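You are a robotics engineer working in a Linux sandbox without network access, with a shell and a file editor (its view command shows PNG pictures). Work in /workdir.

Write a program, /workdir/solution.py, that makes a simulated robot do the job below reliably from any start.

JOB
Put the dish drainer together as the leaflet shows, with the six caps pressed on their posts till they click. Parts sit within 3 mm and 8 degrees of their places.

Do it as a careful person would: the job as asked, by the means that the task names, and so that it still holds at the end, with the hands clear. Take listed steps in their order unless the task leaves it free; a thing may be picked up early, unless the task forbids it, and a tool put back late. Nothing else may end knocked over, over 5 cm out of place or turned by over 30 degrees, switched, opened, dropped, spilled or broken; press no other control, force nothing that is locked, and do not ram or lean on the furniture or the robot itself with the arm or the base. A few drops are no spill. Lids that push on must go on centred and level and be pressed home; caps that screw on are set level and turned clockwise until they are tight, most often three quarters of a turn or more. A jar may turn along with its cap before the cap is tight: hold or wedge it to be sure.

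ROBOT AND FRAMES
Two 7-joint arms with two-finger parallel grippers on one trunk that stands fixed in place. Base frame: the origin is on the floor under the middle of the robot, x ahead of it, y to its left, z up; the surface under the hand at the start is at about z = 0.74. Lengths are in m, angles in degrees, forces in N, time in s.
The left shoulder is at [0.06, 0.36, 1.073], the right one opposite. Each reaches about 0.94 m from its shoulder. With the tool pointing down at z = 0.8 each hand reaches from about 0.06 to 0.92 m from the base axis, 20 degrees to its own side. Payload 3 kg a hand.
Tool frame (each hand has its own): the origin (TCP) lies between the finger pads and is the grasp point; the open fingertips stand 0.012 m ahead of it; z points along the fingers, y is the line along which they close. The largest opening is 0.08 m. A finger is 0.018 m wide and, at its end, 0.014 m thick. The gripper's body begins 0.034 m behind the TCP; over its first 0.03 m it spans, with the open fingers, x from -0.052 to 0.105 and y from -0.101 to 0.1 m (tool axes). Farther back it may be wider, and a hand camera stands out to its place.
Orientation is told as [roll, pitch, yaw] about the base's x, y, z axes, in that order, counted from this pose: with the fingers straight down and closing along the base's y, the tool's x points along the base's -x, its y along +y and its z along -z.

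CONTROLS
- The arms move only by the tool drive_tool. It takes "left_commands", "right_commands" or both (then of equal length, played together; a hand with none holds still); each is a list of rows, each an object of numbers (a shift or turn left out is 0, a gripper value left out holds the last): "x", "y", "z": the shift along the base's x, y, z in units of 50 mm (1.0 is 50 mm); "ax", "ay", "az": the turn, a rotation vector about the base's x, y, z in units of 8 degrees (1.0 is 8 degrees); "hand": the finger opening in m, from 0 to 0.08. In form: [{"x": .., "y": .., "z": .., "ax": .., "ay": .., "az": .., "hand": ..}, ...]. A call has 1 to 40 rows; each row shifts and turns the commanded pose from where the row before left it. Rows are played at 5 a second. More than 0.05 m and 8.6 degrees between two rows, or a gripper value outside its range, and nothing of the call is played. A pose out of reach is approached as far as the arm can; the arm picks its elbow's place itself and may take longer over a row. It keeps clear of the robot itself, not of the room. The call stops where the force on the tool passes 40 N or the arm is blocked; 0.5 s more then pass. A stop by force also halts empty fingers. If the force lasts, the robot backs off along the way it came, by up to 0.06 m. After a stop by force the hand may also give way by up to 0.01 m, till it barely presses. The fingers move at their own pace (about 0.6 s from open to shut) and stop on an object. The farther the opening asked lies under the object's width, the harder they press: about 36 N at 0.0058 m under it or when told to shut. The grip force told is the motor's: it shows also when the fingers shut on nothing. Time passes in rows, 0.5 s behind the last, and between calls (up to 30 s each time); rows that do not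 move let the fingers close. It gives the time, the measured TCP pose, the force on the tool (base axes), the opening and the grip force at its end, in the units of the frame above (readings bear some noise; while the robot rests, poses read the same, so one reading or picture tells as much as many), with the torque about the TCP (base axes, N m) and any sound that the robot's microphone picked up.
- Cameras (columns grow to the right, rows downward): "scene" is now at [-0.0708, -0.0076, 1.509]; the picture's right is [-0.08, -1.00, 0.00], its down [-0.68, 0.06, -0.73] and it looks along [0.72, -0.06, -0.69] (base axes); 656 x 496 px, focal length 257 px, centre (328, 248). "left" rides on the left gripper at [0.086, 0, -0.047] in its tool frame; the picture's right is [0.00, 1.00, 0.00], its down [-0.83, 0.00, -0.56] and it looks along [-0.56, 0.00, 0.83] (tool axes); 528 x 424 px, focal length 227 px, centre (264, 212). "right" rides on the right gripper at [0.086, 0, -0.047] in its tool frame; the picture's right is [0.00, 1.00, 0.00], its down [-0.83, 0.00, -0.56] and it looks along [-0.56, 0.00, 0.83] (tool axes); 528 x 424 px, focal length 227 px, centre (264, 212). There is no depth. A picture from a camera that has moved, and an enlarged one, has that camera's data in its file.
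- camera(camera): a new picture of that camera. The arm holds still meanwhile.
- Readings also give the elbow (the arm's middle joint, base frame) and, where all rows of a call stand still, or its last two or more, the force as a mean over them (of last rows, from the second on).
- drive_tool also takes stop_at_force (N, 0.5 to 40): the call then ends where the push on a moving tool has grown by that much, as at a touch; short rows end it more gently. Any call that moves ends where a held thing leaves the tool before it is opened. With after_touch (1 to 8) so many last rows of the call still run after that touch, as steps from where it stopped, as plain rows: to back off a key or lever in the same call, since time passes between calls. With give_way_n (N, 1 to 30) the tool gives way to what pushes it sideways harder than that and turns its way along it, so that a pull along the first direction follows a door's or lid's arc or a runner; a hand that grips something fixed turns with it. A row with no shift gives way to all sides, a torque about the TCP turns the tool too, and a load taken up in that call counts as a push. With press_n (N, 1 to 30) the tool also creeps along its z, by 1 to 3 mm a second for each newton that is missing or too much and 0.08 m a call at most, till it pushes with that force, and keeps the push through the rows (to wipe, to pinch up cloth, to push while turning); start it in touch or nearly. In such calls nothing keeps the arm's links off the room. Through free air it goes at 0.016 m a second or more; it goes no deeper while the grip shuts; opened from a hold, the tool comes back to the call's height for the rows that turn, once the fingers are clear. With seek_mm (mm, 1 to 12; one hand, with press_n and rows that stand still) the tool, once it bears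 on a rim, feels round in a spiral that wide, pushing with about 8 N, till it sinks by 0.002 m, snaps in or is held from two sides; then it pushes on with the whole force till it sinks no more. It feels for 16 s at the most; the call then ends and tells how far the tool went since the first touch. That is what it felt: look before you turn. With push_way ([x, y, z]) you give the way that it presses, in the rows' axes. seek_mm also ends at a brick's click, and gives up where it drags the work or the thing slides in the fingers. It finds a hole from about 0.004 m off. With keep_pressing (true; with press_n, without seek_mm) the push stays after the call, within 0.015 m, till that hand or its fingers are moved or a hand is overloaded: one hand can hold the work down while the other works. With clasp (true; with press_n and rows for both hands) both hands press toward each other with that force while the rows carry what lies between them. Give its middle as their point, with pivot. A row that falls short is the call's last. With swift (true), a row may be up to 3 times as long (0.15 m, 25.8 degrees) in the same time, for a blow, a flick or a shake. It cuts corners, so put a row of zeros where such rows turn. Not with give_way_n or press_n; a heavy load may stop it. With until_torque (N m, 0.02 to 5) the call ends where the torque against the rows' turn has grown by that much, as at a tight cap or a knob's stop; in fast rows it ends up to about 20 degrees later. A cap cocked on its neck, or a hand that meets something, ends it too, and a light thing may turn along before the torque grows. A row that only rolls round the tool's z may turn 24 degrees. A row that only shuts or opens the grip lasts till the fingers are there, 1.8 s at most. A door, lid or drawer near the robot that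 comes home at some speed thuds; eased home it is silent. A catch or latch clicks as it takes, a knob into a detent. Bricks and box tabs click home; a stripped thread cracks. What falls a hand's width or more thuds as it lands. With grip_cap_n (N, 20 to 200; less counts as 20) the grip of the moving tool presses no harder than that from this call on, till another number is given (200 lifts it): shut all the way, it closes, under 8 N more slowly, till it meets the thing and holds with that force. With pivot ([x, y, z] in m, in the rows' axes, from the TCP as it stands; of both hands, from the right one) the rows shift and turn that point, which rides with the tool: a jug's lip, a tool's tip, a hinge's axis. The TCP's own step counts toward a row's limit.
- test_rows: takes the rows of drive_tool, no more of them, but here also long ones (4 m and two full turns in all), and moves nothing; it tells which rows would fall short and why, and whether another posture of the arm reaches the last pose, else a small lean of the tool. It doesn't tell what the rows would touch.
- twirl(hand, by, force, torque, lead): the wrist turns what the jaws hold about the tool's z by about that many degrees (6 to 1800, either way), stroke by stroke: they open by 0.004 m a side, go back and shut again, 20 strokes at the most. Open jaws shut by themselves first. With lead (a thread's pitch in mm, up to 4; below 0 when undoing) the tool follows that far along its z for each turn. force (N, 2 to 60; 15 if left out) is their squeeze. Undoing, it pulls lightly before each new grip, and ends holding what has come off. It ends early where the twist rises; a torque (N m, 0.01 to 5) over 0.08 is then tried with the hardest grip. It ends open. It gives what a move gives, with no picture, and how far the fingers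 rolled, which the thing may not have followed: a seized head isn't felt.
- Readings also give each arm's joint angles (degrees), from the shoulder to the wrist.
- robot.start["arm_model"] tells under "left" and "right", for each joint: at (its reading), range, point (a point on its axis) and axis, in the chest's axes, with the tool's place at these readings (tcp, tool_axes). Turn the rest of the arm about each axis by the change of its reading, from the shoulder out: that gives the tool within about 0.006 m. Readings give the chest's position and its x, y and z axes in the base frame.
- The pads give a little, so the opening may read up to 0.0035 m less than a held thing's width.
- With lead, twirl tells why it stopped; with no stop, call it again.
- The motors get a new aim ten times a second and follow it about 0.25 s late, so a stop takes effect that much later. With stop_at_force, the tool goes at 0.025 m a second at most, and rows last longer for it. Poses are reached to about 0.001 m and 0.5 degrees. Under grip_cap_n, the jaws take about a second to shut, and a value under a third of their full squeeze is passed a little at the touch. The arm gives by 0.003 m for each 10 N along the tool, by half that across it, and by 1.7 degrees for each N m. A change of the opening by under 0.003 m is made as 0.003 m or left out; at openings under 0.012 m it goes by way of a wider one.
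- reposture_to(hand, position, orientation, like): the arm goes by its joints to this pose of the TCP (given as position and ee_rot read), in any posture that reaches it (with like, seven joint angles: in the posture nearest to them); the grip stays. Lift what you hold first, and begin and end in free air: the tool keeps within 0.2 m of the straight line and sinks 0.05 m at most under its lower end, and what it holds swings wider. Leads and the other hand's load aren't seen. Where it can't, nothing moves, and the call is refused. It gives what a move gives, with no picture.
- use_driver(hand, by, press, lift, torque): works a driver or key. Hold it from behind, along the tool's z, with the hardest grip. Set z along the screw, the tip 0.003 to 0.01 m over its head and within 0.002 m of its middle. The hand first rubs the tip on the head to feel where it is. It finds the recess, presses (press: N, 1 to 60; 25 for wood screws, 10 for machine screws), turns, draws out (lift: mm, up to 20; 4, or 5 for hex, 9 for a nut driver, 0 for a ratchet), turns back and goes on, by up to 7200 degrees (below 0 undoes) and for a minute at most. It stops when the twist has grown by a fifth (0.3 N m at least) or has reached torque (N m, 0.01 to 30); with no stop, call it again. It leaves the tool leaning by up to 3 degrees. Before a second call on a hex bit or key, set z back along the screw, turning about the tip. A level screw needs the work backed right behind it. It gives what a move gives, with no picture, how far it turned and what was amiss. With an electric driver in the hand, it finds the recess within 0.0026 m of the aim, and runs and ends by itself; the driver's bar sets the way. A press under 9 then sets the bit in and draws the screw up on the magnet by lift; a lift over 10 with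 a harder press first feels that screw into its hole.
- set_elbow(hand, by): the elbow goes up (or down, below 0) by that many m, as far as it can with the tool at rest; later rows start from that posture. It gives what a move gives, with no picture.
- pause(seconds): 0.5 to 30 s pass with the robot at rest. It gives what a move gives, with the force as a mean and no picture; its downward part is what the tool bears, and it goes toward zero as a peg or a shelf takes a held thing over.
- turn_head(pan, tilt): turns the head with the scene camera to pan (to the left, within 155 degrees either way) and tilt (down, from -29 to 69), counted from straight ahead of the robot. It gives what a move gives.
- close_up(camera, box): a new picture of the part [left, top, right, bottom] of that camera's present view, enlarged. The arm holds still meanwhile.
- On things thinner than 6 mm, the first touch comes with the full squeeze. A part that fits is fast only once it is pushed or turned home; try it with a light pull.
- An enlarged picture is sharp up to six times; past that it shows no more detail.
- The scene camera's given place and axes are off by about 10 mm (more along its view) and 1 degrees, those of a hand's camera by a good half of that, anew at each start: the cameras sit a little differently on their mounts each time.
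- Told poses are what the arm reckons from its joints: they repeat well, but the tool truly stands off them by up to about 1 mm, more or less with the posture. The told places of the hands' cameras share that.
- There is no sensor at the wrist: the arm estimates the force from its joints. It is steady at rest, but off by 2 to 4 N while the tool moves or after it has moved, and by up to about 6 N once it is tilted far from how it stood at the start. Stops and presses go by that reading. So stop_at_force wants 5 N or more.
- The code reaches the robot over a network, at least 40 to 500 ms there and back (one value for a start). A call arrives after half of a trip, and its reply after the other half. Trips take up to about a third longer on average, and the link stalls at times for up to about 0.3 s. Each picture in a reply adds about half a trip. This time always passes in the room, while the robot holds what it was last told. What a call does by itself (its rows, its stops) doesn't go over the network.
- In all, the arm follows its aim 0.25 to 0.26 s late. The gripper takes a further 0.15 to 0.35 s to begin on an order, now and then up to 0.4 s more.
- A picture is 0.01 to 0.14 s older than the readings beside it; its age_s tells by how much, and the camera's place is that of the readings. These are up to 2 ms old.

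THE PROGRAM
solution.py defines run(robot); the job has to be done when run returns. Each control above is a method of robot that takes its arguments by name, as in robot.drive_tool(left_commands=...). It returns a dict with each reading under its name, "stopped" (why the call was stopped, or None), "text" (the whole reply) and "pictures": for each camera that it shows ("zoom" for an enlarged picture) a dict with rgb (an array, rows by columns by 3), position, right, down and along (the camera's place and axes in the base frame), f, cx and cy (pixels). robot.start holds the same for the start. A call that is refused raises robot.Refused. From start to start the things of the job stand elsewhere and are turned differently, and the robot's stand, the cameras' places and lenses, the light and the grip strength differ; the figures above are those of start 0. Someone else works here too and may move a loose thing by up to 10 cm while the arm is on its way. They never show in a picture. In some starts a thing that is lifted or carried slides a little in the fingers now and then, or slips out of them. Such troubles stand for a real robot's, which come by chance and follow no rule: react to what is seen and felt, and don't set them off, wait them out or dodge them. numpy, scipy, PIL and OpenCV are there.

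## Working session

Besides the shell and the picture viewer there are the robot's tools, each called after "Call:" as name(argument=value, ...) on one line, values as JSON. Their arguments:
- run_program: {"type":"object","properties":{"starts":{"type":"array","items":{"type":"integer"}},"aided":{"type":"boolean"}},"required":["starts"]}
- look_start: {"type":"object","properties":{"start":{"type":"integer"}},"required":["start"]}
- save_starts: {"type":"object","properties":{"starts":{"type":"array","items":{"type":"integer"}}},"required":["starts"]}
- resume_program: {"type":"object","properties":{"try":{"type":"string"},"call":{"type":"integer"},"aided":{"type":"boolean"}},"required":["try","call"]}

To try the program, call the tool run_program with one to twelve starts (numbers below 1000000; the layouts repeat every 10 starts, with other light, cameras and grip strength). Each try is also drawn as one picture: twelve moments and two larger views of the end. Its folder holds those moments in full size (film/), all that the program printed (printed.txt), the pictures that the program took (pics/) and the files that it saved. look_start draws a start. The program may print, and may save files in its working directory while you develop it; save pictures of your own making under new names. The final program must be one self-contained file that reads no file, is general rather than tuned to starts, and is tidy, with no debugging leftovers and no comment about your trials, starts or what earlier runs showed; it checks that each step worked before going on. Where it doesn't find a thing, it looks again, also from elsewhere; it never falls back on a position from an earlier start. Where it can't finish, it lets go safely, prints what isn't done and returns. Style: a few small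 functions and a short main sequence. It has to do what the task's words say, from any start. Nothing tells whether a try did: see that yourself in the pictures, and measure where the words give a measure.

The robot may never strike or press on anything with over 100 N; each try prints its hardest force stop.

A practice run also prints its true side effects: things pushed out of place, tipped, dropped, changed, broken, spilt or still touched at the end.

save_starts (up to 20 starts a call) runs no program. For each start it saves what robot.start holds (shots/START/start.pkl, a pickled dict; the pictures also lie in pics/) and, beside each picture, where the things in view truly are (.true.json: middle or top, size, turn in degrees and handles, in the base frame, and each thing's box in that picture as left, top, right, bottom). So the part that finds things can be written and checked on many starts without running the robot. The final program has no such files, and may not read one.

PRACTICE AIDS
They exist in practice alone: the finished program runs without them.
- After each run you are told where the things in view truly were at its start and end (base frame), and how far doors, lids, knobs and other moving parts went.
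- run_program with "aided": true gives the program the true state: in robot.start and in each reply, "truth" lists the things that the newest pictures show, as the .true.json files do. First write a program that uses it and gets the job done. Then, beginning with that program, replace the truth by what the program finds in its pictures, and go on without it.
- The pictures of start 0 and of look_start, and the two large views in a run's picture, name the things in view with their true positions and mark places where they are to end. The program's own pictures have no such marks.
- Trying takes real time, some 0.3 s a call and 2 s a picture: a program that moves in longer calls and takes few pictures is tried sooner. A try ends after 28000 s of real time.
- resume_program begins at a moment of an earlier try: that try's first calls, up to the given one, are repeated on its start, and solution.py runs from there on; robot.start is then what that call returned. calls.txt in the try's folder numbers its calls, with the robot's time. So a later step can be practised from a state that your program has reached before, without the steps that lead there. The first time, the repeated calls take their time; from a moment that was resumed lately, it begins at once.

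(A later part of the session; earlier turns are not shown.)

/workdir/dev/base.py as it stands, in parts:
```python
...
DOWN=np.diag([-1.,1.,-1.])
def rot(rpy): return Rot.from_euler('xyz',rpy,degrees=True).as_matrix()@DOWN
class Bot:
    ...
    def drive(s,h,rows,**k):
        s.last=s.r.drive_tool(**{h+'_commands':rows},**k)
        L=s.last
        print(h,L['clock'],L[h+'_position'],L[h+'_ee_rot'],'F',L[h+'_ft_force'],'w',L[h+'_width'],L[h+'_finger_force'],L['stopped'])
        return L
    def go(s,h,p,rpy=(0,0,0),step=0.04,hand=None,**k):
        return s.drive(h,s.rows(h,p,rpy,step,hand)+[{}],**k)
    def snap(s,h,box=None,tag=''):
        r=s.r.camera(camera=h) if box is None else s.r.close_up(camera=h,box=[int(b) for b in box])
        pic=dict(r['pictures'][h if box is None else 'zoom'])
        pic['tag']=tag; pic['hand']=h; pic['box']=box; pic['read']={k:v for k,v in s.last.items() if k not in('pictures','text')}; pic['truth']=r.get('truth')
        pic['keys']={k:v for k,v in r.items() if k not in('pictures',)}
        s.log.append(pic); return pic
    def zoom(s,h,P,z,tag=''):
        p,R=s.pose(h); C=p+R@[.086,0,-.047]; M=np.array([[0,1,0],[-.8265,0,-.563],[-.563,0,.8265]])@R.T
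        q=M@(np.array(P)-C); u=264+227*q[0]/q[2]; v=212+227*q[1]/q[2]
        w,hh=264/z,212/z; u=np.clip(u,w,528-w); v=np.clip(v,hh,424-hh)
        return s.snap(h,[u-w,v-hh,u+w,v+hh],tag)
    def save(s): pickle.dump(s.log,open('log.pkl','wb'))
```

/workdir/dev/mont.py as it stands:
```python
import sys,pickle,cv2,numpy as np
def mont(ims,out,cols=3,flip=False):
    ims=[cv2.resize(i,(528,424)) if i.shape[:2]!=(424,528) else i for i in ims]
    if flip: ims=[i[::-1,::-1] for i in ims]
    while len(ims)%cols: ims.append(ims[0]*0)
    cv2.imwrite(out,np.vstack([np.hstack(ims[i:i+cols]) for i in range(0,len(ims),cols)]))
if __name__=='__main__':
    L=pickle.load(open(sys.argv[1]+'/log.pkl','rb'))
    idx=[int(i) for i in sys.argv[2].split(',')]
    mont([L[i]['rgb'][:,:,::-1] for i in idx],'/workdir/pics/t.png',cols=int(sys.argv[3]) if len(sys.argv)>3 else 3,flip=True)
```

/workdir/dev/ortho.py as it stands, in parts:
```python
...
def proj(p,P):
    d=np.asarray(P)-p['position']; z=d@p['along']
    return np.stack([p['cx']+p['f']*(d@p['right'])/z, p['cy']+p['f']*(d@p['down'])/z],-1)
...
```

View /workdir/pics/t.png

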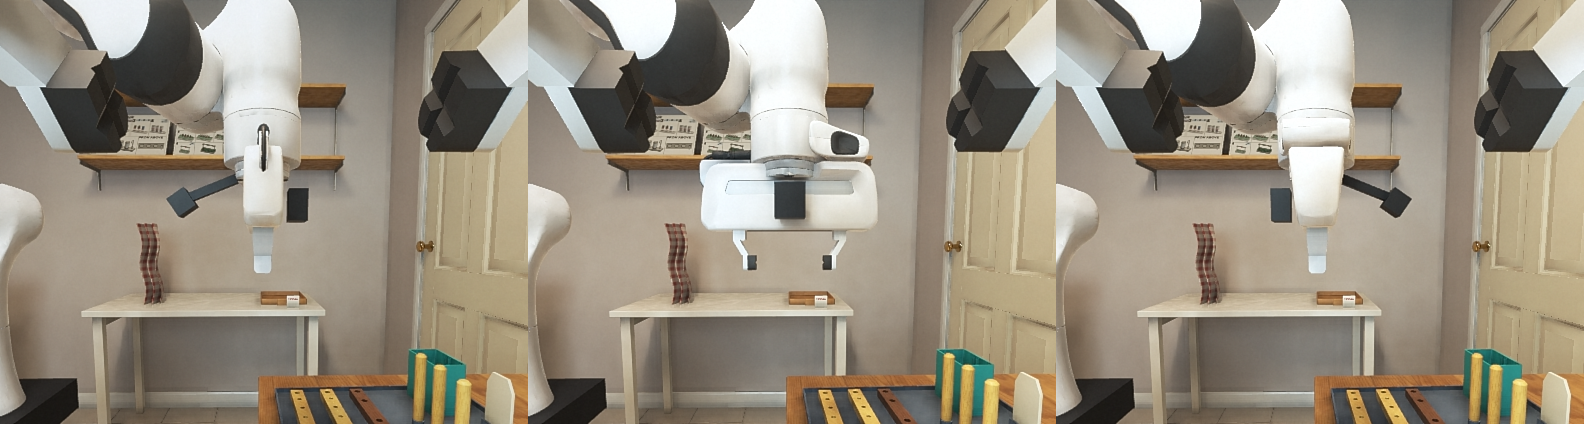

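```bash
cd /workdir; cat > dev/efit.py <<'E'
import numpy as np, cv2, pickle
from scipy.spatial.transform import Rotation as Rot
def rz(a): c,s=np.cos(a),np.sin(a); return np.array([[c,-s,0],[s,c,0],[0,0,1.]])
def rv(w): return Rot.from_rotvec(w).as_matrix()
class View:
    def __init__(s,p):
        s.p=p; s.rgb=p['rgb']; s.img=cv2.GaussianBlur(p['rgb'].astype(np.float32),(0,0),0.7)
        M=np.array([p['right'],p['down'],p['along']]); U,_,V=np.linalg.svd(M); s.M0=U@V; s.C0=np.array(p['position'])
        s.f,s.c=p['f'],np.array([p['cx'],p['cy']])
    def cam(s,cal): return s.C0+s.M0.T@cal[:3], rv(cal[3:6])@s.M0
    def proj(s,P,cal):
        C,M=s.cam(cal); q=(P-C)@M.T; n=q[:,:2]/q[:,2:]
        if len(cal)>6: n=n*(1+cal[6]+cal[7]*(n**2).sum(1,keepdims=True))
        return s.c+s.f*n
    def back(s,uv,z,cal):
        C,M=s.cam(cal); d=np.c_[(np.atleast_2d(uv)-s.c)/s.f,np.ones(len(np.atleast_2d(uv)))]@M
        return C+d*((z-C[2])/d[:,2])[:,None]
def line(a,b,n=10):
    a,b=np.array(a,float),np.array(b,float); t=(np.arange(n)[:,None]+.5)/n
    return a+(b-a)*(0.04+0.92*t), np.tile((b-a)/np.linalg.norm(b-a),(n,1)), np.ones(n,bool)
def ring(c,r,n=16):
    a=np.arange(n)*2*np.pi/n
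    return np.array(c)+r*np.c_[np.cos(a),np.sin(a),0*a], np.c_[-np.sin(a),np.cos(a),0*a], np.ones(n,bool)
def side(ringv,c,eye,near):
    P,T,ok=ringv; d=((P-c)*(eye-P))[:,:2].sum(1)
    return P,T,(d>0)==near
def tube(curve,r,eye):
    P,T,ok=curve; v=eye-P; v-=T*(v*T).sum(1,keepdims=True); d=np.linalg.norm(v,axis=1,keepdims=True); v/=d
    s=np.cross(T,v); k=r/d; e=np.sqrt(1-k*k)
    return np.r_[P+r*(k*v+e*s),P+r*(k*v-e*s)],np.r_[T,T],np.r_[ok,ok]
def join(L): return [np.concatenate(x) for x in zip(*L)]
def edges(v,uv,n,reach):
    t=np.arange(-reach-1.5,reach+1.51,0.5); S=0
    tg=np.c_[-n[:,1],n[:,0]]
    for o in (-1,0,1):
        g=((uv+o*tg)[:,None]+t[None,:,None]*n[:,None]-0.5).astype(np.float32)
        S=S+cv2.remap(v.img,g[...,0],g[...,1],cv2.INTER_LINEAR,borderMode=cv2.BORDER_REPLICATE)/3
    G=np.linalg.norm(S[:,2:]-S[:,:-2],axis=2); t=t[1:-1]
    pk=np.zeros_like(G); pk[:,1:-1]=(G[:,1:-1]>=G[:,2:])&(G[:,1:-1]>G[:,:-2])
    k=np.argmax(pk*np.sqrt(G)*np.exp(-0.5*(t/reach)**2),1).clip(1,len(t)-2); i=np.arange(len(k))
    a,b,c=G[i,k-1],G[i,k],G[i,k+1]
    off=t[k]+0.25*(a-c)/np.minimum(a-2*b+c,-1e-6)
    h,w=v.rgb.shape[:2]
    return off,(b>2.5)&(pk[i,k]>0)&(uv>3).all(1)&(uv<[w-3,h-3]).all(1)
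def fit(views,draw,x0,sig,reaches,verbose=False):
    """draw(x,i)->P,T,ok,cal ; reaches in metres"""
    x=np.array(x0,float); sig=np.array(sig,float); free=np.flatnonzero(sig>0)
    for reach in reaches:
        obs=[]
        for i,v in enumerate(views):
            P,T,ok,cal=draw(x,i); uv=v.proj(P,cal); d=v.proj(P+1e-4*T,cal)-uv; d/=np.linalg.norm(d,axis=1,keepdims=True)+1e-12
            n=np.c_[-d[:,1],d[:,0]]; C,M=v.cam(cal); dep=(P-C)@M[2]; sc=v.f/np.median(dep[dep>0])
            off,good=edges(v,uv,n,max(1.5,reach*sc)); obs.append((uv+off[:,None]*n,n,ok&good&(dep>0),sc))
        def res(x):
            out=[]
            for i,(v,(e,n,ok,sc)) in enumerate(zip(views,obs)):
                P,T,_,cal=draw(x,i); out.append((((v.proj(P,cal)-e)*n).sum(1)/sc)[ok])
            return out
        for it in range(3):
            r=np.concatenate(res(x))
            if it==0:
                J=np.stack([(np.concatenate(res(x+1e-5*(np.arange(len(x))==k)))-r)/1e-5 for k in free],1)
            s=max(reach*0.3,0.00012); w=1/(1+(r/s)**2)**2/0.0003**2
            A=J.T@(J*w[:,None])+np.diag(sig[free]**-2.); x[free]-=np.linalg.solve(A,J.T@(w*r)+(x-x0)[free]/sig[free]**2)
    rs=res(x)
    if verbose: print('median |r| mm',[round(1e3*np.median(abs(r)),3) for r in rs if len(r)])
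    return x,obs
def show(views,draw,x,idx,out='/workdir/pics/t.png',k=1,cols=3):
    ims=[]
    for i in idx:
        v=views[i]; P,T,ok,cal=draw(x,i); uv=v.proj(P,cal); im=cv2.resize(v.rgb[:,:,::-1],None,fx=k,fy=k,interpolation=cv2.INTER_CUBIC)
        for u in uv[ok]:
            if abs(u).max()<3000: cv2.circle(im,(int(u[0]*k*16-8),int(u[1]*k*16-8)),14,(255,0,255),-1,cv2.LINE_AA,4)
        ims.append(im[::-1,::-1])
    while len(ims)%cols: ims.append(ims[0]*0)
    cv2.imwrite(out,np.vstack([np.hstack(ims[i:i+cols]) for i in range(0,len(ims),cols)]))
E
cat > dev/m_rail.py <<'E'
import sys; sys.path.insert(0,'/workdir/dev')
from efit import *
np.set_printoptions(precision=3,suppress=True,linewidth=160)
L=pickle.load(open('runs/006_start0/log.pkl','rb')); V=[View(p) for p in L[:7]]
def rail(d,cup,eye):
    L,W,e,re,s,rs,sc,rc=d
    hs=[(-e,re),(e,re)]+([(k*sc,rc) for k in(-1,0,1)] if cup else [((k-2.5)*s,rs) for k in range(6)])
    return join([ring([0,y,0],r) for y,r in hs]+[line([a*W,-L,0],[a*W,L,0],30) for a in(-1,1)]+[line([-W,a*L,0],[W,a*L,0],6) for a in(-1,1)])
def draw(x,i):
    cal=x[:8]; out=[]
    for k in range(3):
        P,T,ok=rail(x[18:26],k==2,None); R=rz(x[10+3*k]); out.append((P@R.T+[x[8+3*k],x[9+3*k],x[17]],T@R.T,ok))
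    P,T,ok=join(out)
    if len(x)>26: P=P+x[26+6*i:29+6*i]+np.cross(x[29+6*i:32+6*i],P-V[i].C0)
    return P,T,ok,cal
a=np.radians(2)
x0=np.r_[np.zeros(8),.617,.271,a,.671,.273,a,.725,.274,a,.758,.115,.011,.105,.0052,.03,.0035,.07,.0045]
sig=np.r_[[.005]*3,[.01]*3,0,0,np.zeros(18)]
x,_=fit(V,draw,x0,sig,[.008,.006,.004,.003,.002],1); print(x[:8]*1e3)
sig=np.r_[[.05]*3,[.1]*3,0,0,[.01]*18]
x,_=fit(V,draw,x,sig,[.002,.002,.001,.001,.0005],1); print(x[:8]*1e3,x[8:18]*1e3,x[18:]*1e3,sep='\n')
sig[6:8]=.1
x2,_=fit(V,draw,x,sig,[.001,.001,.0005],1); print(x2[:8]*1e3,x2[8:18]*1e3,x2[18:]*1e3,sep='\n')
x3,_=fit(V,draw,np.r_[x2,np.zeros(42)],np.r_[sig,np.tile([.0003]*3+[.001]*3,7)],[.001,.001,.0005],1); print(x3[:8]*1e3,x3[8:18]*1e3,x3[18:26]*1e3,x3[26:].reshape(-1,6)*1e3,sep='\n')
show(V,draw,x3,range(6))
E
python3 dev/m_rail.py
```

```text
median |r| mm [np.float64(0.65), np.float64(0.895), np.float64(0.813), np.float64(0.685), np.float64(0.841), np.float64(0.879), np.float64(0.647)]
[2.095 0.497 2.946 4.914 8.153 2.98  0.    0.   ]
median |r| mm [np.float64(0.315), np.float64(0.674), np.float64(0.559), np.float64(0.342), np.float64(0.644), np.float64(0.638), np.float64(0.438)]
[ 2.768  0.722  4.675  5.179 11.129  5.216  0.     0.   ]
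[616.766 270.673  35.642 670.511 273.095  32.919 724.767 274.355  37.138 758.732]
[113.637  11.049 103.784   5.018  29.853   3.604  69.636   4.283]
median |r| mm [np.float64(0.275), np.float64(0.618), np.float64(0.537), np.float64(0.292), np.float64(0.636), np.float64(0.589), np.float64(0.367)]
[  2.806   0.886   5.645   4.796  11.318   5.827   7.634 -11.16 ]
[617.063 270.655  32.913 670.52  273.063  33.601 724.213 274.495  37.406 758.59 ]
[112.581  10.925 102.887   4.994  29.651   3.644  69.087   4.249]
median |r| mm [np.float64(0.241), np.float64(0.604), np.float64(0.514), np.float64(0.25), np.float64(0.59), np.float64(0.613), np.float64(0.346)]
[ 2.54   1.455  5.758  2.489 10.34   6.085  7.098 -7.818]
[617.02  270.689  30.686 670.545 273.077  34.086 724.18  274.61   37.939 758.499]
[112.425  10.926 102.766   4.965  29.734   3.697  69.071   4.325]
[[-0.007 -0.027  0.044 -0.247 -0.201  0.132]
 [-0.048 -0.035 -0.061 -0.083  0.198  0.36 ]
 [ 0.064  0.074 -0.106 -0.027  0.076 -0.049]
 [ 0.063  0.045 -0.104  0.021 -0.095 -0.531]
 [-0.029 -0.06   0.177  0.118  0.057  0.11 ]
 [ 0.019  0.008  0.079 -0.067 -0.032 -0.089]
 [-0.062 -0.005 -0.029  0.085  0.344 -0.028]]
```

View /workdir/pics/t.png

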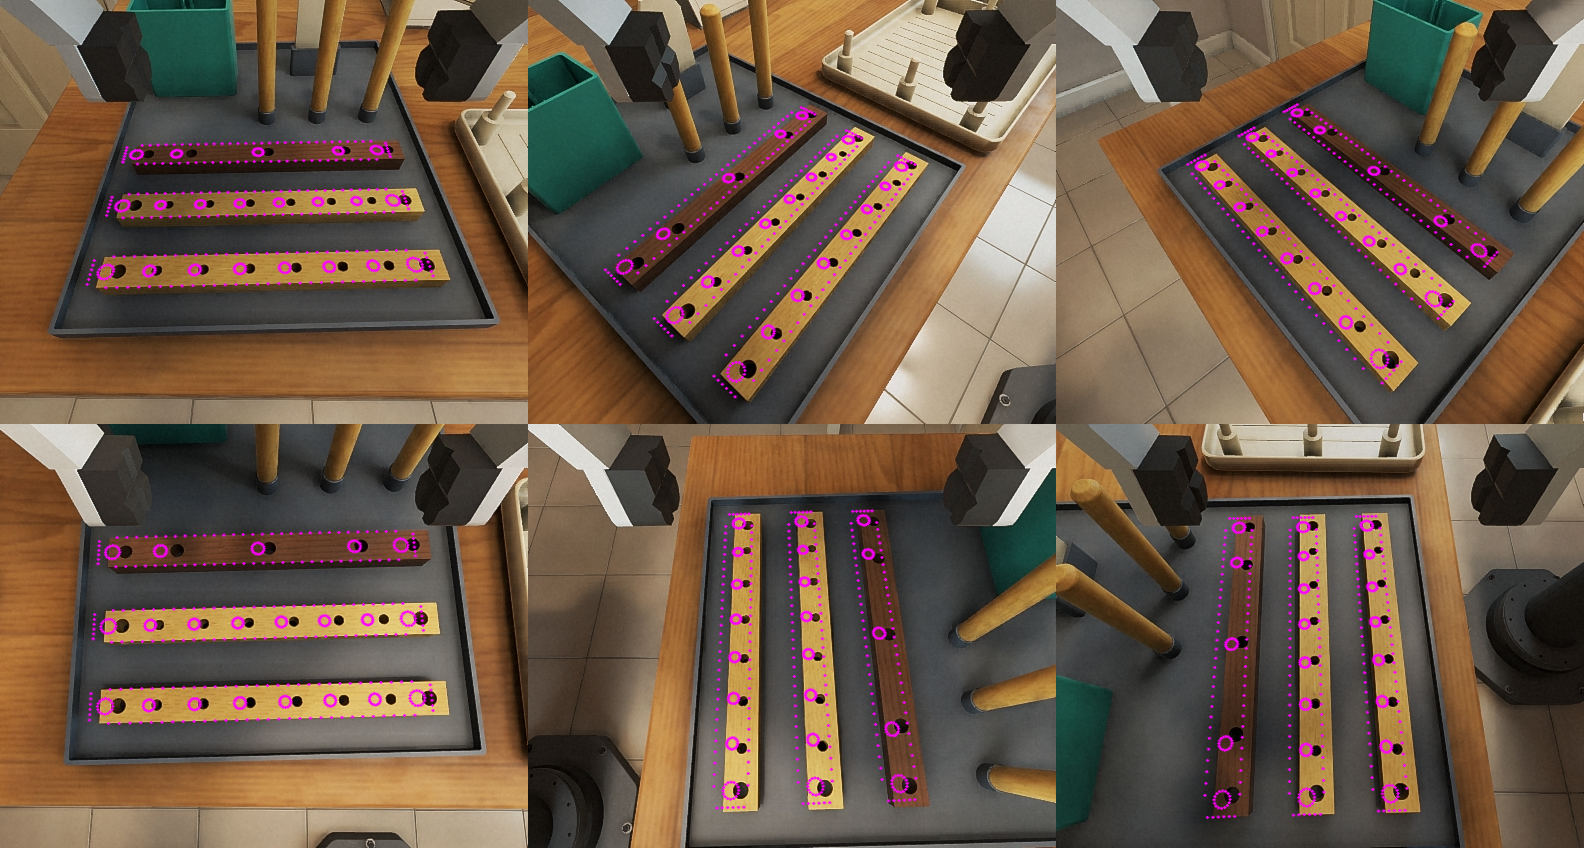

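```bash
cd /workdir; python3 - <<'E'
import re
s=open('dev/m_rail.py').read()
s=s.replace(".758,.115,.011,.105,.0052,.03,.0035,.07,.0045]",".758,.115,.011,.105,.0052,.032,.0035,.07,.0045]; x0[0]=.008")
s=s.replace("[.008,.006,.004,.003,.002]","[.004,.004,.004,.003,.002]")
open('dev/m_rail.py','w').write(s)
s=open('dev/efit.py').read()
s=s.replace("[round(1e3*np.median(abs(r)),3) for r in rs if len(r)]","np.round([1e3*np.median(abs(r)) for r in rs if len(r)],3)")
open('dev/efit.py','w').write(s)
E
python3 dev/m_rail.py
```

```text
median |r| mm [0.399 0.485 0.388 0.443 0.755 0.577 0.405]
[  3.332   1.429   4.703   2.103 -16.236   7.244   0.      0.   ]
median |r| mm [0.09  0.103 0.088 0.078 0.088 0.112 0.128]
[  4.427   0.701   5.56    4.181 -10.913   4.857   0.      0.   ]
[616.62  269.749  31.957 670.517 271.477  31.885 724.503 273.278  31.829 758.683]
[114.887  10.997 102.882   4.773  30.959   3.353  68.495   4.681]
median |r| mm [0.092 0.106 0.085 0.08  0.088 0.111 0.131]
[  4.453   0.709   5.709   4.163 -10.831   4.46   -1.309  -1.542]
[616.585 269.767  31.549 670.524 271.476  31.433 724.558 273.248  31.447 758.694]
[115.002  11.007 102.975   4.781  30.981   3.357  68.565   4.683]
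median |r| mm [0.06  0.067 0.053 0.066 0.066 0.065 0.132]
[ 4.787  0.881  6.104  2.695 -9.537  1.889 -1.135  1.045]
[616.53  269.932  28.686 670.417 271.48   28.705 724.408 273.123  28.854 758.276]
[114.856  10.991 102.852   4.782  30.956   3.365  68.584   4.679]
[[-0.111  0.058  0.086  0.071 -0.468  0.03 ]
 [ 0.082  0.051  0.117  0.266 -0.614 -0.253]
 [ 0.097  0.009 -0.032 -0.356 -0.487  0.091]
 [-0.014 -0.009 -0.008  0.255 -0.169 -0.138]
 [-0.003 -0.032 -0.073 -0.622 -0.141 -0.139]
 [-0.04  -0.038 -0.083 -0.004 -0.102  0.033]
 [-0.011 -0.038 -0.006 -0.337  0.254  0.328]]
```

```bash
cd /workdir; cat > dev/m_pan.py <<'E'
import sys; sys.path.insert(0,'/workdir/dev')
from efit import *
np.set_printoptions(precision=2,suppress=True,linewidth=160)
L=pickle.load(open('runs/006_start0/log.pkl','rb')); V=[View(p) for p in L[7:27]]
cal=np.array([4.6,.8,5.8,3.5,-10.3,3.5])*1e-3
def bk(i,u,v,z): return V[i].back(np.array([528.-u,424-v]),z,cal)[0]
if len(sys.argv)>1:
    print([t for t in pickle.load(open('runs/006_start0/log.pkl','rb'))[0]['keys'].get('truth',[])])
    for i,u,v in [(1,267,102),(4,333,124),(5,190,93),(5,241,266)]: print(bk(i,u,v,.796)*1e3)
    for u,v in [(234,154),(391,154),(500,366),(305,366)]: print(bk(5,u,v,.770)*1e3, bk(5,u,v,.766)*1e3)
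    for u,v in [(300,156),(300,337),(130,250),(470,250)]: print(bk(0,u,v,.754)*1e3)
    sys.exit()
E
python3 dev/m_pan.py 1
```

```text
[]
[601.88  80.17 796.  ]
[ 599.78 -126.21  796.  ]
[ 749.83 -127.82  796.  ]
[ 671.29 -126.31  796.  ]
[ 746.31 -152.16  770.  ] [ 750.6  -154.66  766.  ]
[ 746.43 -212.57  770.  ] [ 750.72 -216.38  766.  ]
[ 652.79 -210.86  770.  ] [ 655.06 -214.64  766.  ]
[ 652.43 -150.95  770.  ] [ 654.69 -153.44  766.  ]
[774.54 -78.65 754.  ]
[567.9  -62.26 754.  ]
[640.74  96.8  754.  ]
[ 642.95 -230.9   754.  ]
```

```bash
cd /workdir; cat >> dev/m_pan.py <<'E'
names='px py yaw x1 x2 x3 yl yr ztop rtop rpin zsh rsh zfl sx sy sa sb sw sz ra rb rz rr'.split()
x0=np.array([.673,-.063,-.01,-.072,0,.078,.142,-.064,.796,.003,.0042,.772,.009,.746,.027,-.118,.047,.030,.003,.770,.103,.163,.752,.0022])
def model(d,eye):
    x1,x2,x3,yl,yr,ztop,rtop,rpin,zsh,rsh,zfl,sx,sy,sa,sb,sw,sz,ra,rb,rzz,rr=d; o=[]
    for x in(x1,x2,x3):
        for y in(yl,yr):
            c=np.array([x,y,0.])
            o+=[ring([x,y,ztop],rtop),tube(line([x,y,zsh+.001],[x,y,ztop-.002],8),rpin,eye),side(ring([x,y,zsh],rsh,24),c,eye,True),
                tube(line([x,y,zfl+.002],[x,y,zsh],8),rsh,eye),side(ring([x,y,zfl],rsh,24),c,eye,True)]
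    for w in(0,sw):
        a,b=sa+w,sb+w
        for k in(-1,1): o+=[line([sx+k*a,sy-b+.003,sz],[sx+k*a,sy+b-.003,sz]),line([sx-a+.003,sy+k*b,sz],[sx+a-.003,sy+k*b,sz])]
    for k in(-1,1):
        for l in(line([k*ra,-rb+.015,rzz],[k*ra,rb-.015,rzz],30),line([-ra+.015,k*rb,rzz],[ra-.015,k*rb,rzz],20)):
            P,T,ok=tube(l,rr,eye); n=len(P)//2
            a,b=P[:n]-eye,P[n:]-eye
            pa=eye+a*((rzz-eye[2])/a[:,2])[:,None]; pb=eye+b*((rzz-eye[2])/b[:,2])[:,None]
            outer=np.linalg.norm(pa[:,:2],axis=1)>np.linalg.norm(pb[:,:2],axis=1)
            o.append((P,T,np.r_[outer,~outer]))
    return join(o)
def draw(x,i):
    c=x[24:30]; R=rz(x[2]); t=np.array([x[0],x[1],0]); eye=R.T@(V[i].cam(c)[0]-t)
    P,T,ok=model(x[3:24],eye); return P@R.T+t,T@R.T,ok,c
x0=np.r_[x0,cal]; sig=np.r_[[.01]*24,[.0002]*3,[.001]*3]; sig[:2]=0
x,_=fit(V,draw,x0,sig,[.003,.002,.002,.0015,.001,.001,.0007,.0005,.0005],1)
print(dict(zip(names,np.round(x*1e3,2).tolist()))); print(x[24:]*1e3)
show(V,draw,x,[0,1,5,7,12,17])
E
time python3 dev/m_pan.py
```

```text
median |r| mm [0.28 0.05 0.06 0.04 0.14 0.08 0.26 0.27 0.05 0.05 0.04 0.07 0.13 0.42 0.25 0.07 0.18 0.14 0.23 0.19]
{'px': 673.0, 'py': -63.0, 'yaw': -12.94, 'x1': -72.38, 'x2': -0.57, 'x3': 77.28, 'yl': 141.63, 'yr': -63.98, 'ztop': 796.99, 'rtop': 3.0, 'rpin': 4.52, 'zsh': 773.01, 'rsh': 8.98, 'zfl': 748.12, 'sx': 27.64, 'sy': -119.67, 'sa': 46.08, 'sb': 30.81, 'sw': 3.37, 'sz': 768.25, 'ra': 101.33, 'rb': 158.63, 'rz': 754.37, 'rr': 4.44}
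[  4.49   0.96   5.77   3.59 -10.35   2.59]
real	0m23.454s
user	0m25.520s
sys	0m0.157s
```

View /workdir/pics/t.png

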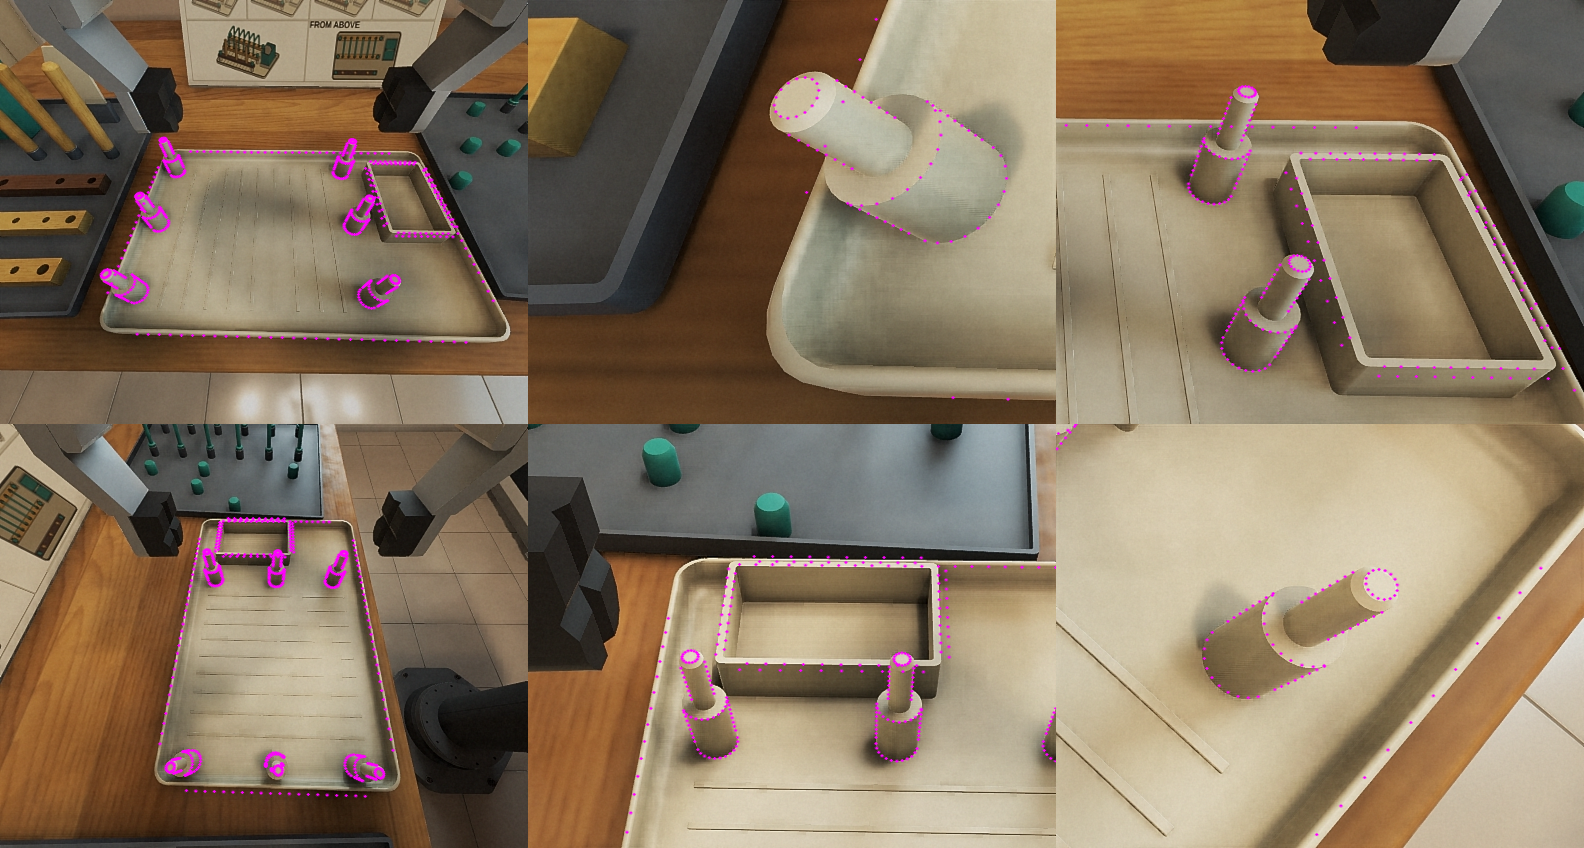

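```bash
cd /workdir; python3 - <<'E'
s=open('dev/m_pan.py').read()
s=s.replace("[.673,-.063,-.01,-.072,0,.078,.142,-.064,.796,.003,.0042,.772,.009,.746,.027,-.118,.047,.030,.003,.770,.103,.163,.752,.0022]","[.6726,-.0632,-.013,-.072,0,.078,.142,-.064,.797,.003,.0045,.773,.009,.748,.0275,-.118,.045,.028,.003,.769,.102,.160,.757,.0015]")
s=s.replace("sig[:2]=0","sig[4]=0;sig[7]=0").replace("[.003,.002,.002,.0015,.001,.001,.0007,.0005,.0005]","[.0015,.0015,.001,.001,.0007,.0005,.0005]")
s=s.replace("ra,rb,rzz,rr=d;","ra,rb,rzz,rr,ox,oy=d;").replace("l,rr,eye); n=","(l[0]+[ox,oy,0],l[1],l[2]),rr,eye); n=").replace("model(x[3:24],eye)","model(np.r_[x[3:24],x[30:]],eye)").replace("x0=np.r_[x0,cal]","x0=np.r_[x0,cal,0,0]").replace("[.001]*3];","[.001]*3,.01,.01];")
open('dev/m_pan.py','w').write(s)
E
python3 dev/m_pan.py
cat dev/base.py > solution.py; cat >> solution.py <<'E'
def rpy_of(R): return Rot.from_matrix(R@DOWN).as_euler('xyz',degrees=True)
def look_at(b,h,P,dist,yaw,pitch=0,roll=0):
    R=Rot.from_euler('z',yaw,degrees=True).as_matrix()@rot([roll,pitch,0])
    C=np.array(P)-dist*(R@[-.563,0,.8265]); p=C-R@[.086,0,-.047]
    b.go(h,p,rpy_of(R))
def run(robot):
    b=Bot(robot)
    b.go('left',[0.55,0.55,1.0])
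    T=[0.80,-0.06,0.76]
    for yaw,pitch,dist in ((0,-10,.26),(50,-5,.26),(-30,-10,.27)):
        look_at(b,'right',T,dist,yaw,pitch); b.snap('right',None,'tray'); b.zoom('right',[0.8,-0.14,0.77],2.5,'tray')
    for yaw,pitch,dist in ((0,-20,.2),(50,-10,.22),(-50,-10,.22)):
        look_at(b,'right',[0.628,-0.435,0.79],dist,yaw,pitch); b.zoom('right',[0.628,-0.435,0.79],2,'hoop'); b.zoom('right',[0.641,-0.35,0.752],6,'cap')
    b.go('right',[0.628,-0.435,0.9],[0,0,0])
    b.go('right',[0.628,-0.435,0.88],[0,0,86],hand=0.03)
    b.snap('right',[164,230,364,390],'pads')
    b.go('right',[0.628,-0.435,0.833],[0,0,86])
    b.drive('right',[{'hand':0.0}])
    b.go('right',[0.628,-0.435,0.9],[0,0,86],step=0.01)
    b.snap('right',None,'heldhoop')
    b.go('right',[0.55,-0.0,0.95],[0,0,0]); b.snap('right',None,'heldhoop')
    b.go('left',[0.55,0.3,1.0],[0,0,-90])
    look_at(b,'left',[0.55,0.0,0.91],0.3,-90,-45); b.zoom('left',[0.55,0,0.91],2.5,'hoopside'); b.zoom('left',[0.55,0,0.95],6,'hoopside'); b.zoom('left',[0.589,0,0.87],6,'hoopside')
    b.go('right',[0.55,-0.0,0.95],[0,0,-90]); b.zoom('left',[0.55,0,0.95],6,'hoopside')
    b.go('right',[0.55,-0.0,0.95],[0,0,0])
    b.go('left',[0.55,0.3,1.0],[0,0,-90]);b.go('left',[0.65,0.3,1.0],[0,0,0])
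    b.go('right',[0.628,-0.435,0.9],[0,0,86]);b.go('right',[0.628,-0.435,0.86],[0,0,86]); r=b.go('right',[0.628,-0.435,0.828],[0,0,86],stop_at_force=8)
    b.drive('right',[{'hand':0.03}]);b.go('right',[0.628,-0.435,0.9],[0,0,86])
    b.go('right',[0.55,-0.1,0.95],[0,0,90])
    # peg
    b.go('left',[0.787,0.176,0.9],[0,0,0],hand=0.03);b.go('left',[0.787,0.176,0.845],[0,0,0]); b.drive('left',[{'hand':0.0}])
    b.go('left',[0.787,0.176,0.95],step=0.01); b.snap('left',None,'heldpeg')
    b.go('left',[0.55,0.2,0.97]);b.snap('left',[164,130,364,390],'heldpeg')
    look_at(b,'right',[0.55,0.2,0.92],0.3,90,-45); b.zoom('right',[0.55,0.2,0.92],2.5,'pegside'); b.zoom('right',[0.55,0.2,0.875],6,'pegside');b.zoom('right',[0.55,0.2,0.97],6,'pegside')
    b.go('left',[0.787,0.176,0.95]);b.go('left',[0.787,0.176,0.87]); b.go('left',[0.787,0.176,0.84],stop_at_force=8); b.drive('left',[{'hand':0.03}]);b.go('left',[0.787,0.176,0.92])
    for yaw,pitch,dist in ((0,-5,.2),(50,-5,.22),(-50,-5,.22)):
        look_at(b,'left',[0.85,0.29,0.82],dist,yaw,pitch); b.zoom('left',[0.847,0.353,0.79],2,'holder'); b.zoom('left',[0.866,0.223,0.8],2,'divider')
    b.save()
E
```

```text
median |r| mm [0.26 0.05 0.06 0.04 0.12 0.07 0.3  0.23 0.04 0.04 0.04 0.06 0.1  0.36 0.24 0.08 0.17 0.16 0.23 0.16]
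{'px': 672.42, 'py': -63.0, 'yaw': -13.07, 'x1': -71.83, 'x2': 0.0, 'x3': 77.89, 'yl': 141.69, 'yr': -64.0, 'ztop': 796.95, 'rtop': 3.0, 'rpin': 4.52, 'zsh': 772.96, 'rsh': 8.98, 'zfl': 748.05, 'sx': 28.28, 'sy': -119.72, 'sa': 46.15, 'sb': 27.61, 'sw': 3.22, 'sz': 768.21, 'ra': 98.2, 'rb': 156.41, 'rz': 758.7, 'rr': -4.63}
[  4.51   0.98   5.73   3.38 -10.26   2.49  -0.13  -0.55]
```

Call:
run_program(starts=[0], aided=true)

```text
start 0: the program ran to its end; ended at 112 s after 69 calls; force stops 0; side effects: none; picture: runs/007_start0/film.png
truly, at the start (base frame, m): plate rail middle [0.617, 0.271, 0.751], turned -88.0 degrees; plate rail middle [0.671, 0.273, 0.751], turned -88.0 degrees; cup rail middle [0.725, 0.274, 0.751], turned -88.0 degrees; plate hoop middle [0.628, -0.435, 0.791], turned -94.0 degrees; plate hoop middle [0.68, -0.439, 0.791], turned -94.0 degrees; plate hoop middle [0.731, -0.442, 0.791], turned -94.0 degrees; plate hoop middle [0.783, -0.446, 0.791], turned -94.0 degrees; plate hoop middle [0.835, -0.449, 0.791], turned -94.0 degrees; plate hoop middle [0.887, -0.453, 0.791], turned -94.0 degrees; cup peg middle [0.784, 0.276, 0.802], turned -88.0 degrees; cup peg middle [0.786, 0.226, 0.802], turned -88.0 degrees; cup peg middle [0.787, 0.176, 0.802], turned -88.0 degrees; cutlery holder middle [0.847, 0.353, 0.786], turned 2.0 degrees; cutlery divider middle [0.866, 0.223, 0.794], turned -88.0 degrees; post cap middle [0.664, -0.549, 0.748], turned 86.0 degrees; post cap middle [0.641, -0.35, 0.752], turned 78.0 degrees
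truly, at the end (base frame, m): plate rail middle [0.617, 0.271, 0.751], turned -88.0 degrees; plate rail middle [0.671, 0.273, 0.751], turned -88.0 degrees; cup rail middle [0.725, 0.274, 0.751], turned -88.0 degrees; plate hoop middle [0.628, -0.435, 0.791], turned -94.0 degrees; plate hoop middle [0.68, -0.439, 0.791], turned -94.0 degrees; plate hoop middle [0.731, -0.442, 0.791], turned -94.0 degrees; plate hoop middle [0.783, -0.446, 0.791], turned -94.0 degrees; plate hoop middle [0.835, -0.449, 0.791], turned -94.0 degrees; plate hoop middle [0.887, -0.453, 0.791], turned -94.0 degrees; cup peg middle [0.784, 0.276, 0.802], turned -88.0 degrees; cup peg middle [0.786, 0.226, 0.802], turned -88.0 degrees; cup peg middle [0.787, 0.176, 0.802], turned -88.0 degrees; cutlery holder middle [0.847, 0.353, 0.786], turned 2.0 degrees; cutlery divider middle [0.866, 0.223, 0.794], turned -88.0 degrees; post cap middle [0.883, -0.36, 0.752], turned -169.0 degrees; parts tray middle [0.749, 0.275, 0.757], turned -88.0 degrees
.5 [0.5506, 0.0007, 0.9503] [-0.4, 0.0, -89.7] F [-0.2, -0.6, -0.3] w 0.0058 36.4 None
right 58.4 [0.5505, -0.0012, 0.9499] [0.1, -0.1, -0.7] F [0.3, -0.7, -0.8] w 0.0058 36.0 None
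left 60.8 [0.5497, 0.3001, 1.0] [-0.1, -0.1, -89.9] F [1.6, -2.3, -3.3] w 0.0801 0.1 None
left 64.2 [0.6507, 0.3, 0.9996] [0.0, 0.3, 0.1] F [-0.6, -0.8, -1.8] w 0.0801 0.1 None
right 67.7 [0.6286, -0.4339, 0.8992] [-0.1, 0.2, 85.4] F [0.9, -1.6, -0.1] w 0.0058 35.8 None
right 68.9 [0.6278, -0.435, 0.8601] [0.4, -0.3, 86.4] F [0.0, -0.4, -2.0] w 0.0058 35.9 None
right 70.7 [0.6281, -0.4355, 0.8444] [-0.1, -0.2, 86.4] F [-1.5, 1.0, 0.0] w 0.0058 36.0 stopped in row 1 (right hand): the force on the tool changed by as much as was asked; the commanded pose now lies on the row's line, as far along as the tool got
right 72.1 [0.6281, -0.4354, 0.8447] [-0.1, -0.3, 86.4] F [-0.7, 1.1, 0.2] w 0.0298 0.0 None
right 73.6 [0.6278, -0.4347, 0.9001] [0.2, 0.3, 85.8] F [0.3, -0.4, -0.5] w 0.0298 0.0 None
right 76.5 [0.5502, -0.0996, 0.9497] [-0.1, -0.1, 90.0] F [0.7, -1.5, -0.7] w 0.0298 0.0 None
left 78.9 [0.7864, 0.1757, 0.9001] [-0.1, 0.1, 0.0] F [0.7, -1.3, -0.3] w 0.0303 0.0 None
left 80.4 [0.7877, 0.1762, 0.8449] [-0.1, 0.1, 0.1] F [0.8, 0.0, -0.2] w 0.0303 0.1 None
left 81.8 [0.7876, 0.1762, 0.8449] [-0.1, 0.1, 0.1] F [1.0, -0.1, 0.0] w 0.0143 36.0 None
left 85.0 [0.7866, 0.1763, 0.9506] [0.4, -0.1, 0.1] F [1.1, -2.1, -2.5] w 0.0143 36.3 None
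left 87.9 [0.5498, 0.1998, 0.9693] [-0.2, -0.1, -0.3] F [0.5, -0.5, -0.7] w 0.0143 36.3 None
right 90.6 [0.5505, -0.0007, 1.0035] [0.1, -45.0, 90.0] F [-3.0, -0.7, -1.5] w 0.0298 0.0 None
left 94.3 [0.787, 0.1758, 0.9504] [-0.1, 0.0, 0.2] F [0.3, -1.0, -1.6] w 0.0143 36.6 None
left 96.0 [0.7871, 0.1768, 0.8703] [-0.1, 0.1, -0.3] F [2.7, -0.6, -1.9] w 0.0143 36.4 None
left 98.4 [0.7878, 0.1747, 0.8449] [0.4, 0.1, 0.2] F [1.9, 1.7, 0.0] w 0.0143 35.5 stopped in row 2 (left hand): the force on the tool changed by as much as was asked; the commanded pose now lies on the row's line, as far along as the tool got
left 99.6 [0.7878, 0.1749, 0.8449] [0.4, 0.1, 0.2] F [1.8, 1.9, -0.8] w 0.0303 0.2 None
left 101.0 [0.787, 0.1769, 0.92] [-0.1, 0.0, 0.2] F [1.3, -2.3, -2.7] w 0.0303 0.1 None
left 102.6 [0.8134, 0.2895, 0.936] [-0.1, -4.9, 0.0] F [1.6, -0.1, -0.3] w 0.0303 0.0 None
left 106.1 [0.818, 0.2522, 0.9497] [0.1, -5.2, 49.9] F [1.5, -1.1, -1.4] w 0.0303 0.1 None
left 110.9 [0.8182, 0.3278, 0.9514] [0.1, -4.8, -50.1] F [0.8, -3.5, -1.1] w 0.0303 0.0 None
```

```bash
cd /workdir
python3 -c "
import pickle
L=pickle.load(open('runs/007_start0/log.pkl','rb'))
print([(i,p['tag']) for i,p in enumerate(L)])
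"; python3 dev/mont.py runs/007_start0 12,13,15,16,17,18,20,22,23
```

```text
[(0, 'tray'), (1, 'tray'), (2, 'tray'), (3, 'tray'), (4, 'tray'), (5, 'tray'), (6, 'hoop'), (7, 'cap'), (8, 'hoop'), (9, 'cap'), (10, 'hoop'), (11, 'cap'), (12, 'pads'), (13, 'heldhoop'), (14, 'heldhoop'), (15, 'hoopside'), (16, 'hoopside'), (17, 'hoopside'), (18, 'hoopside'), (19, 'heldpeg'), (20, 'heldpeg'), (21, 'pegside'), (22, 'pegside'), (23, 'pegside'), (24, 'holder'), (25, 'divider'), (26, 'holder'), (27, 'divider'), (28, 'holder'), (29, 'divider')]
```

View /workdir/pics/t.png

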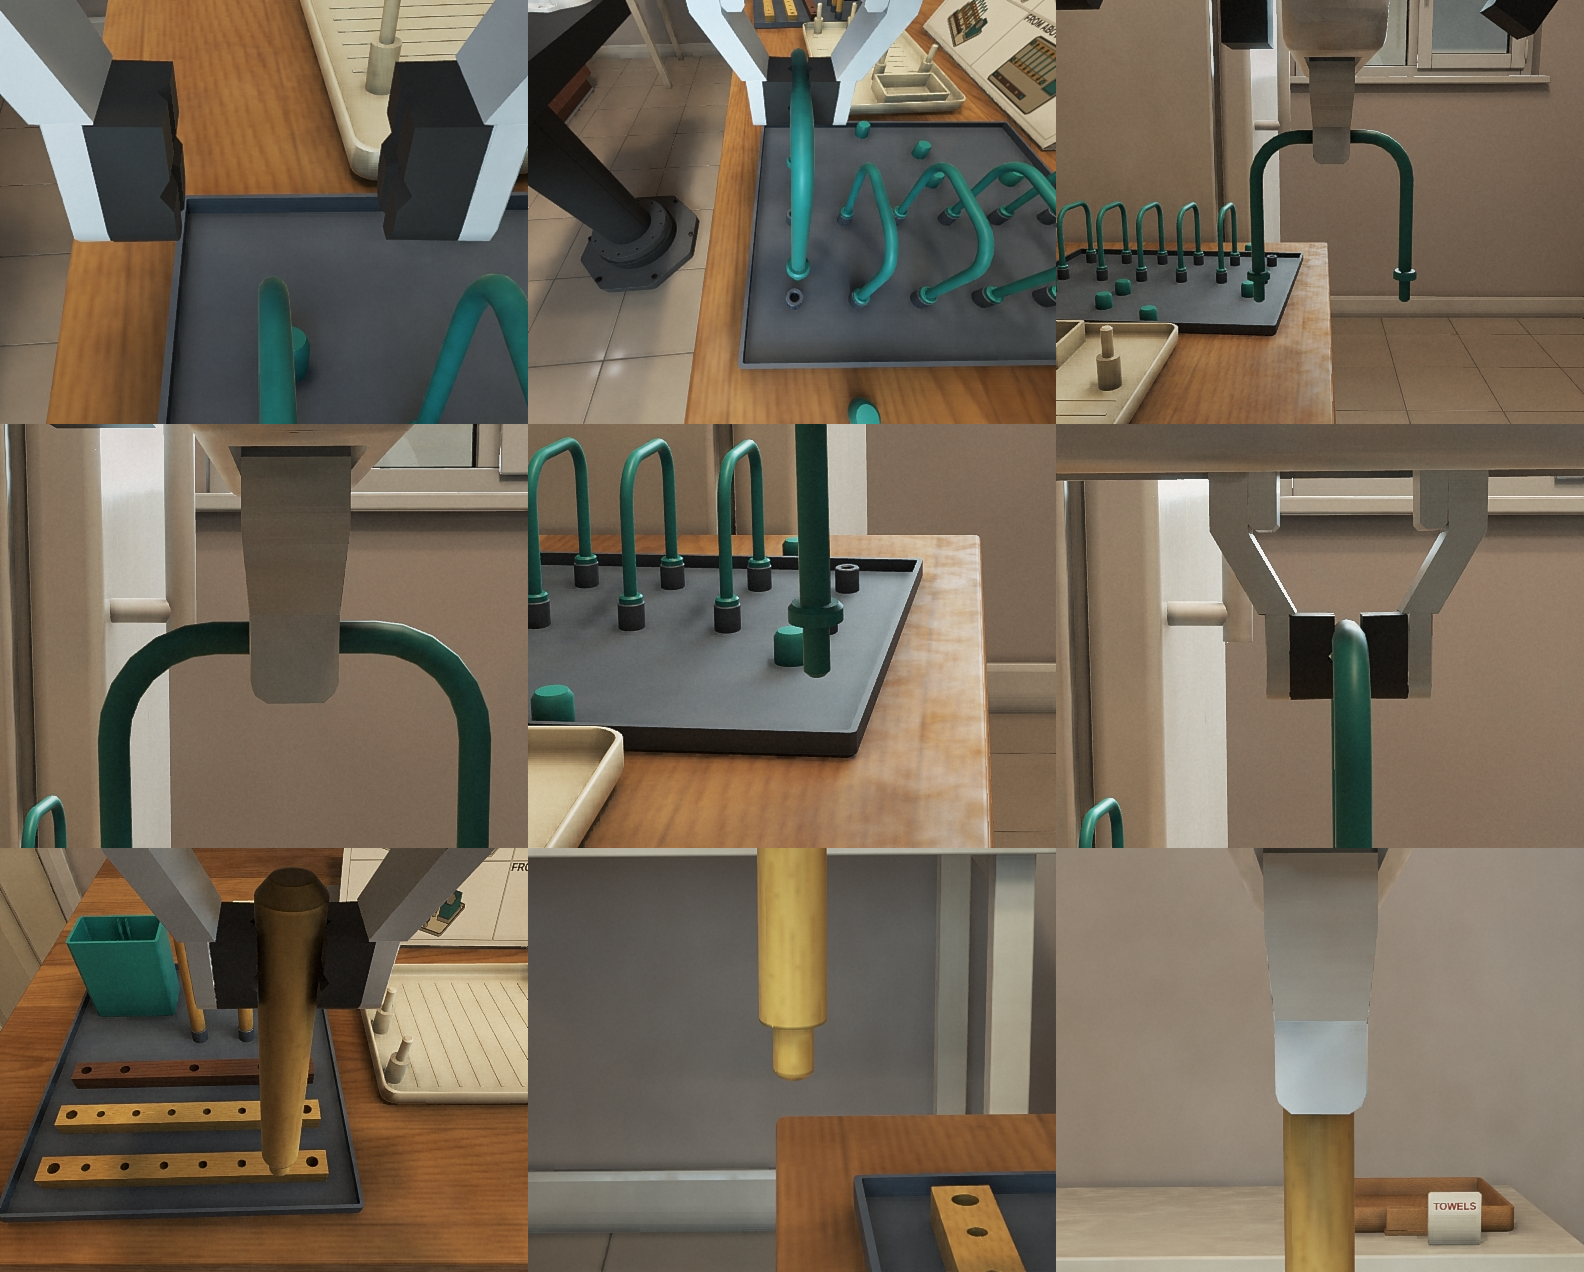

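```bash
cd /workdir
python3 dev/mont.py runs/007_start0 24,26,28,25,27,29
```

```text
(no output)
```

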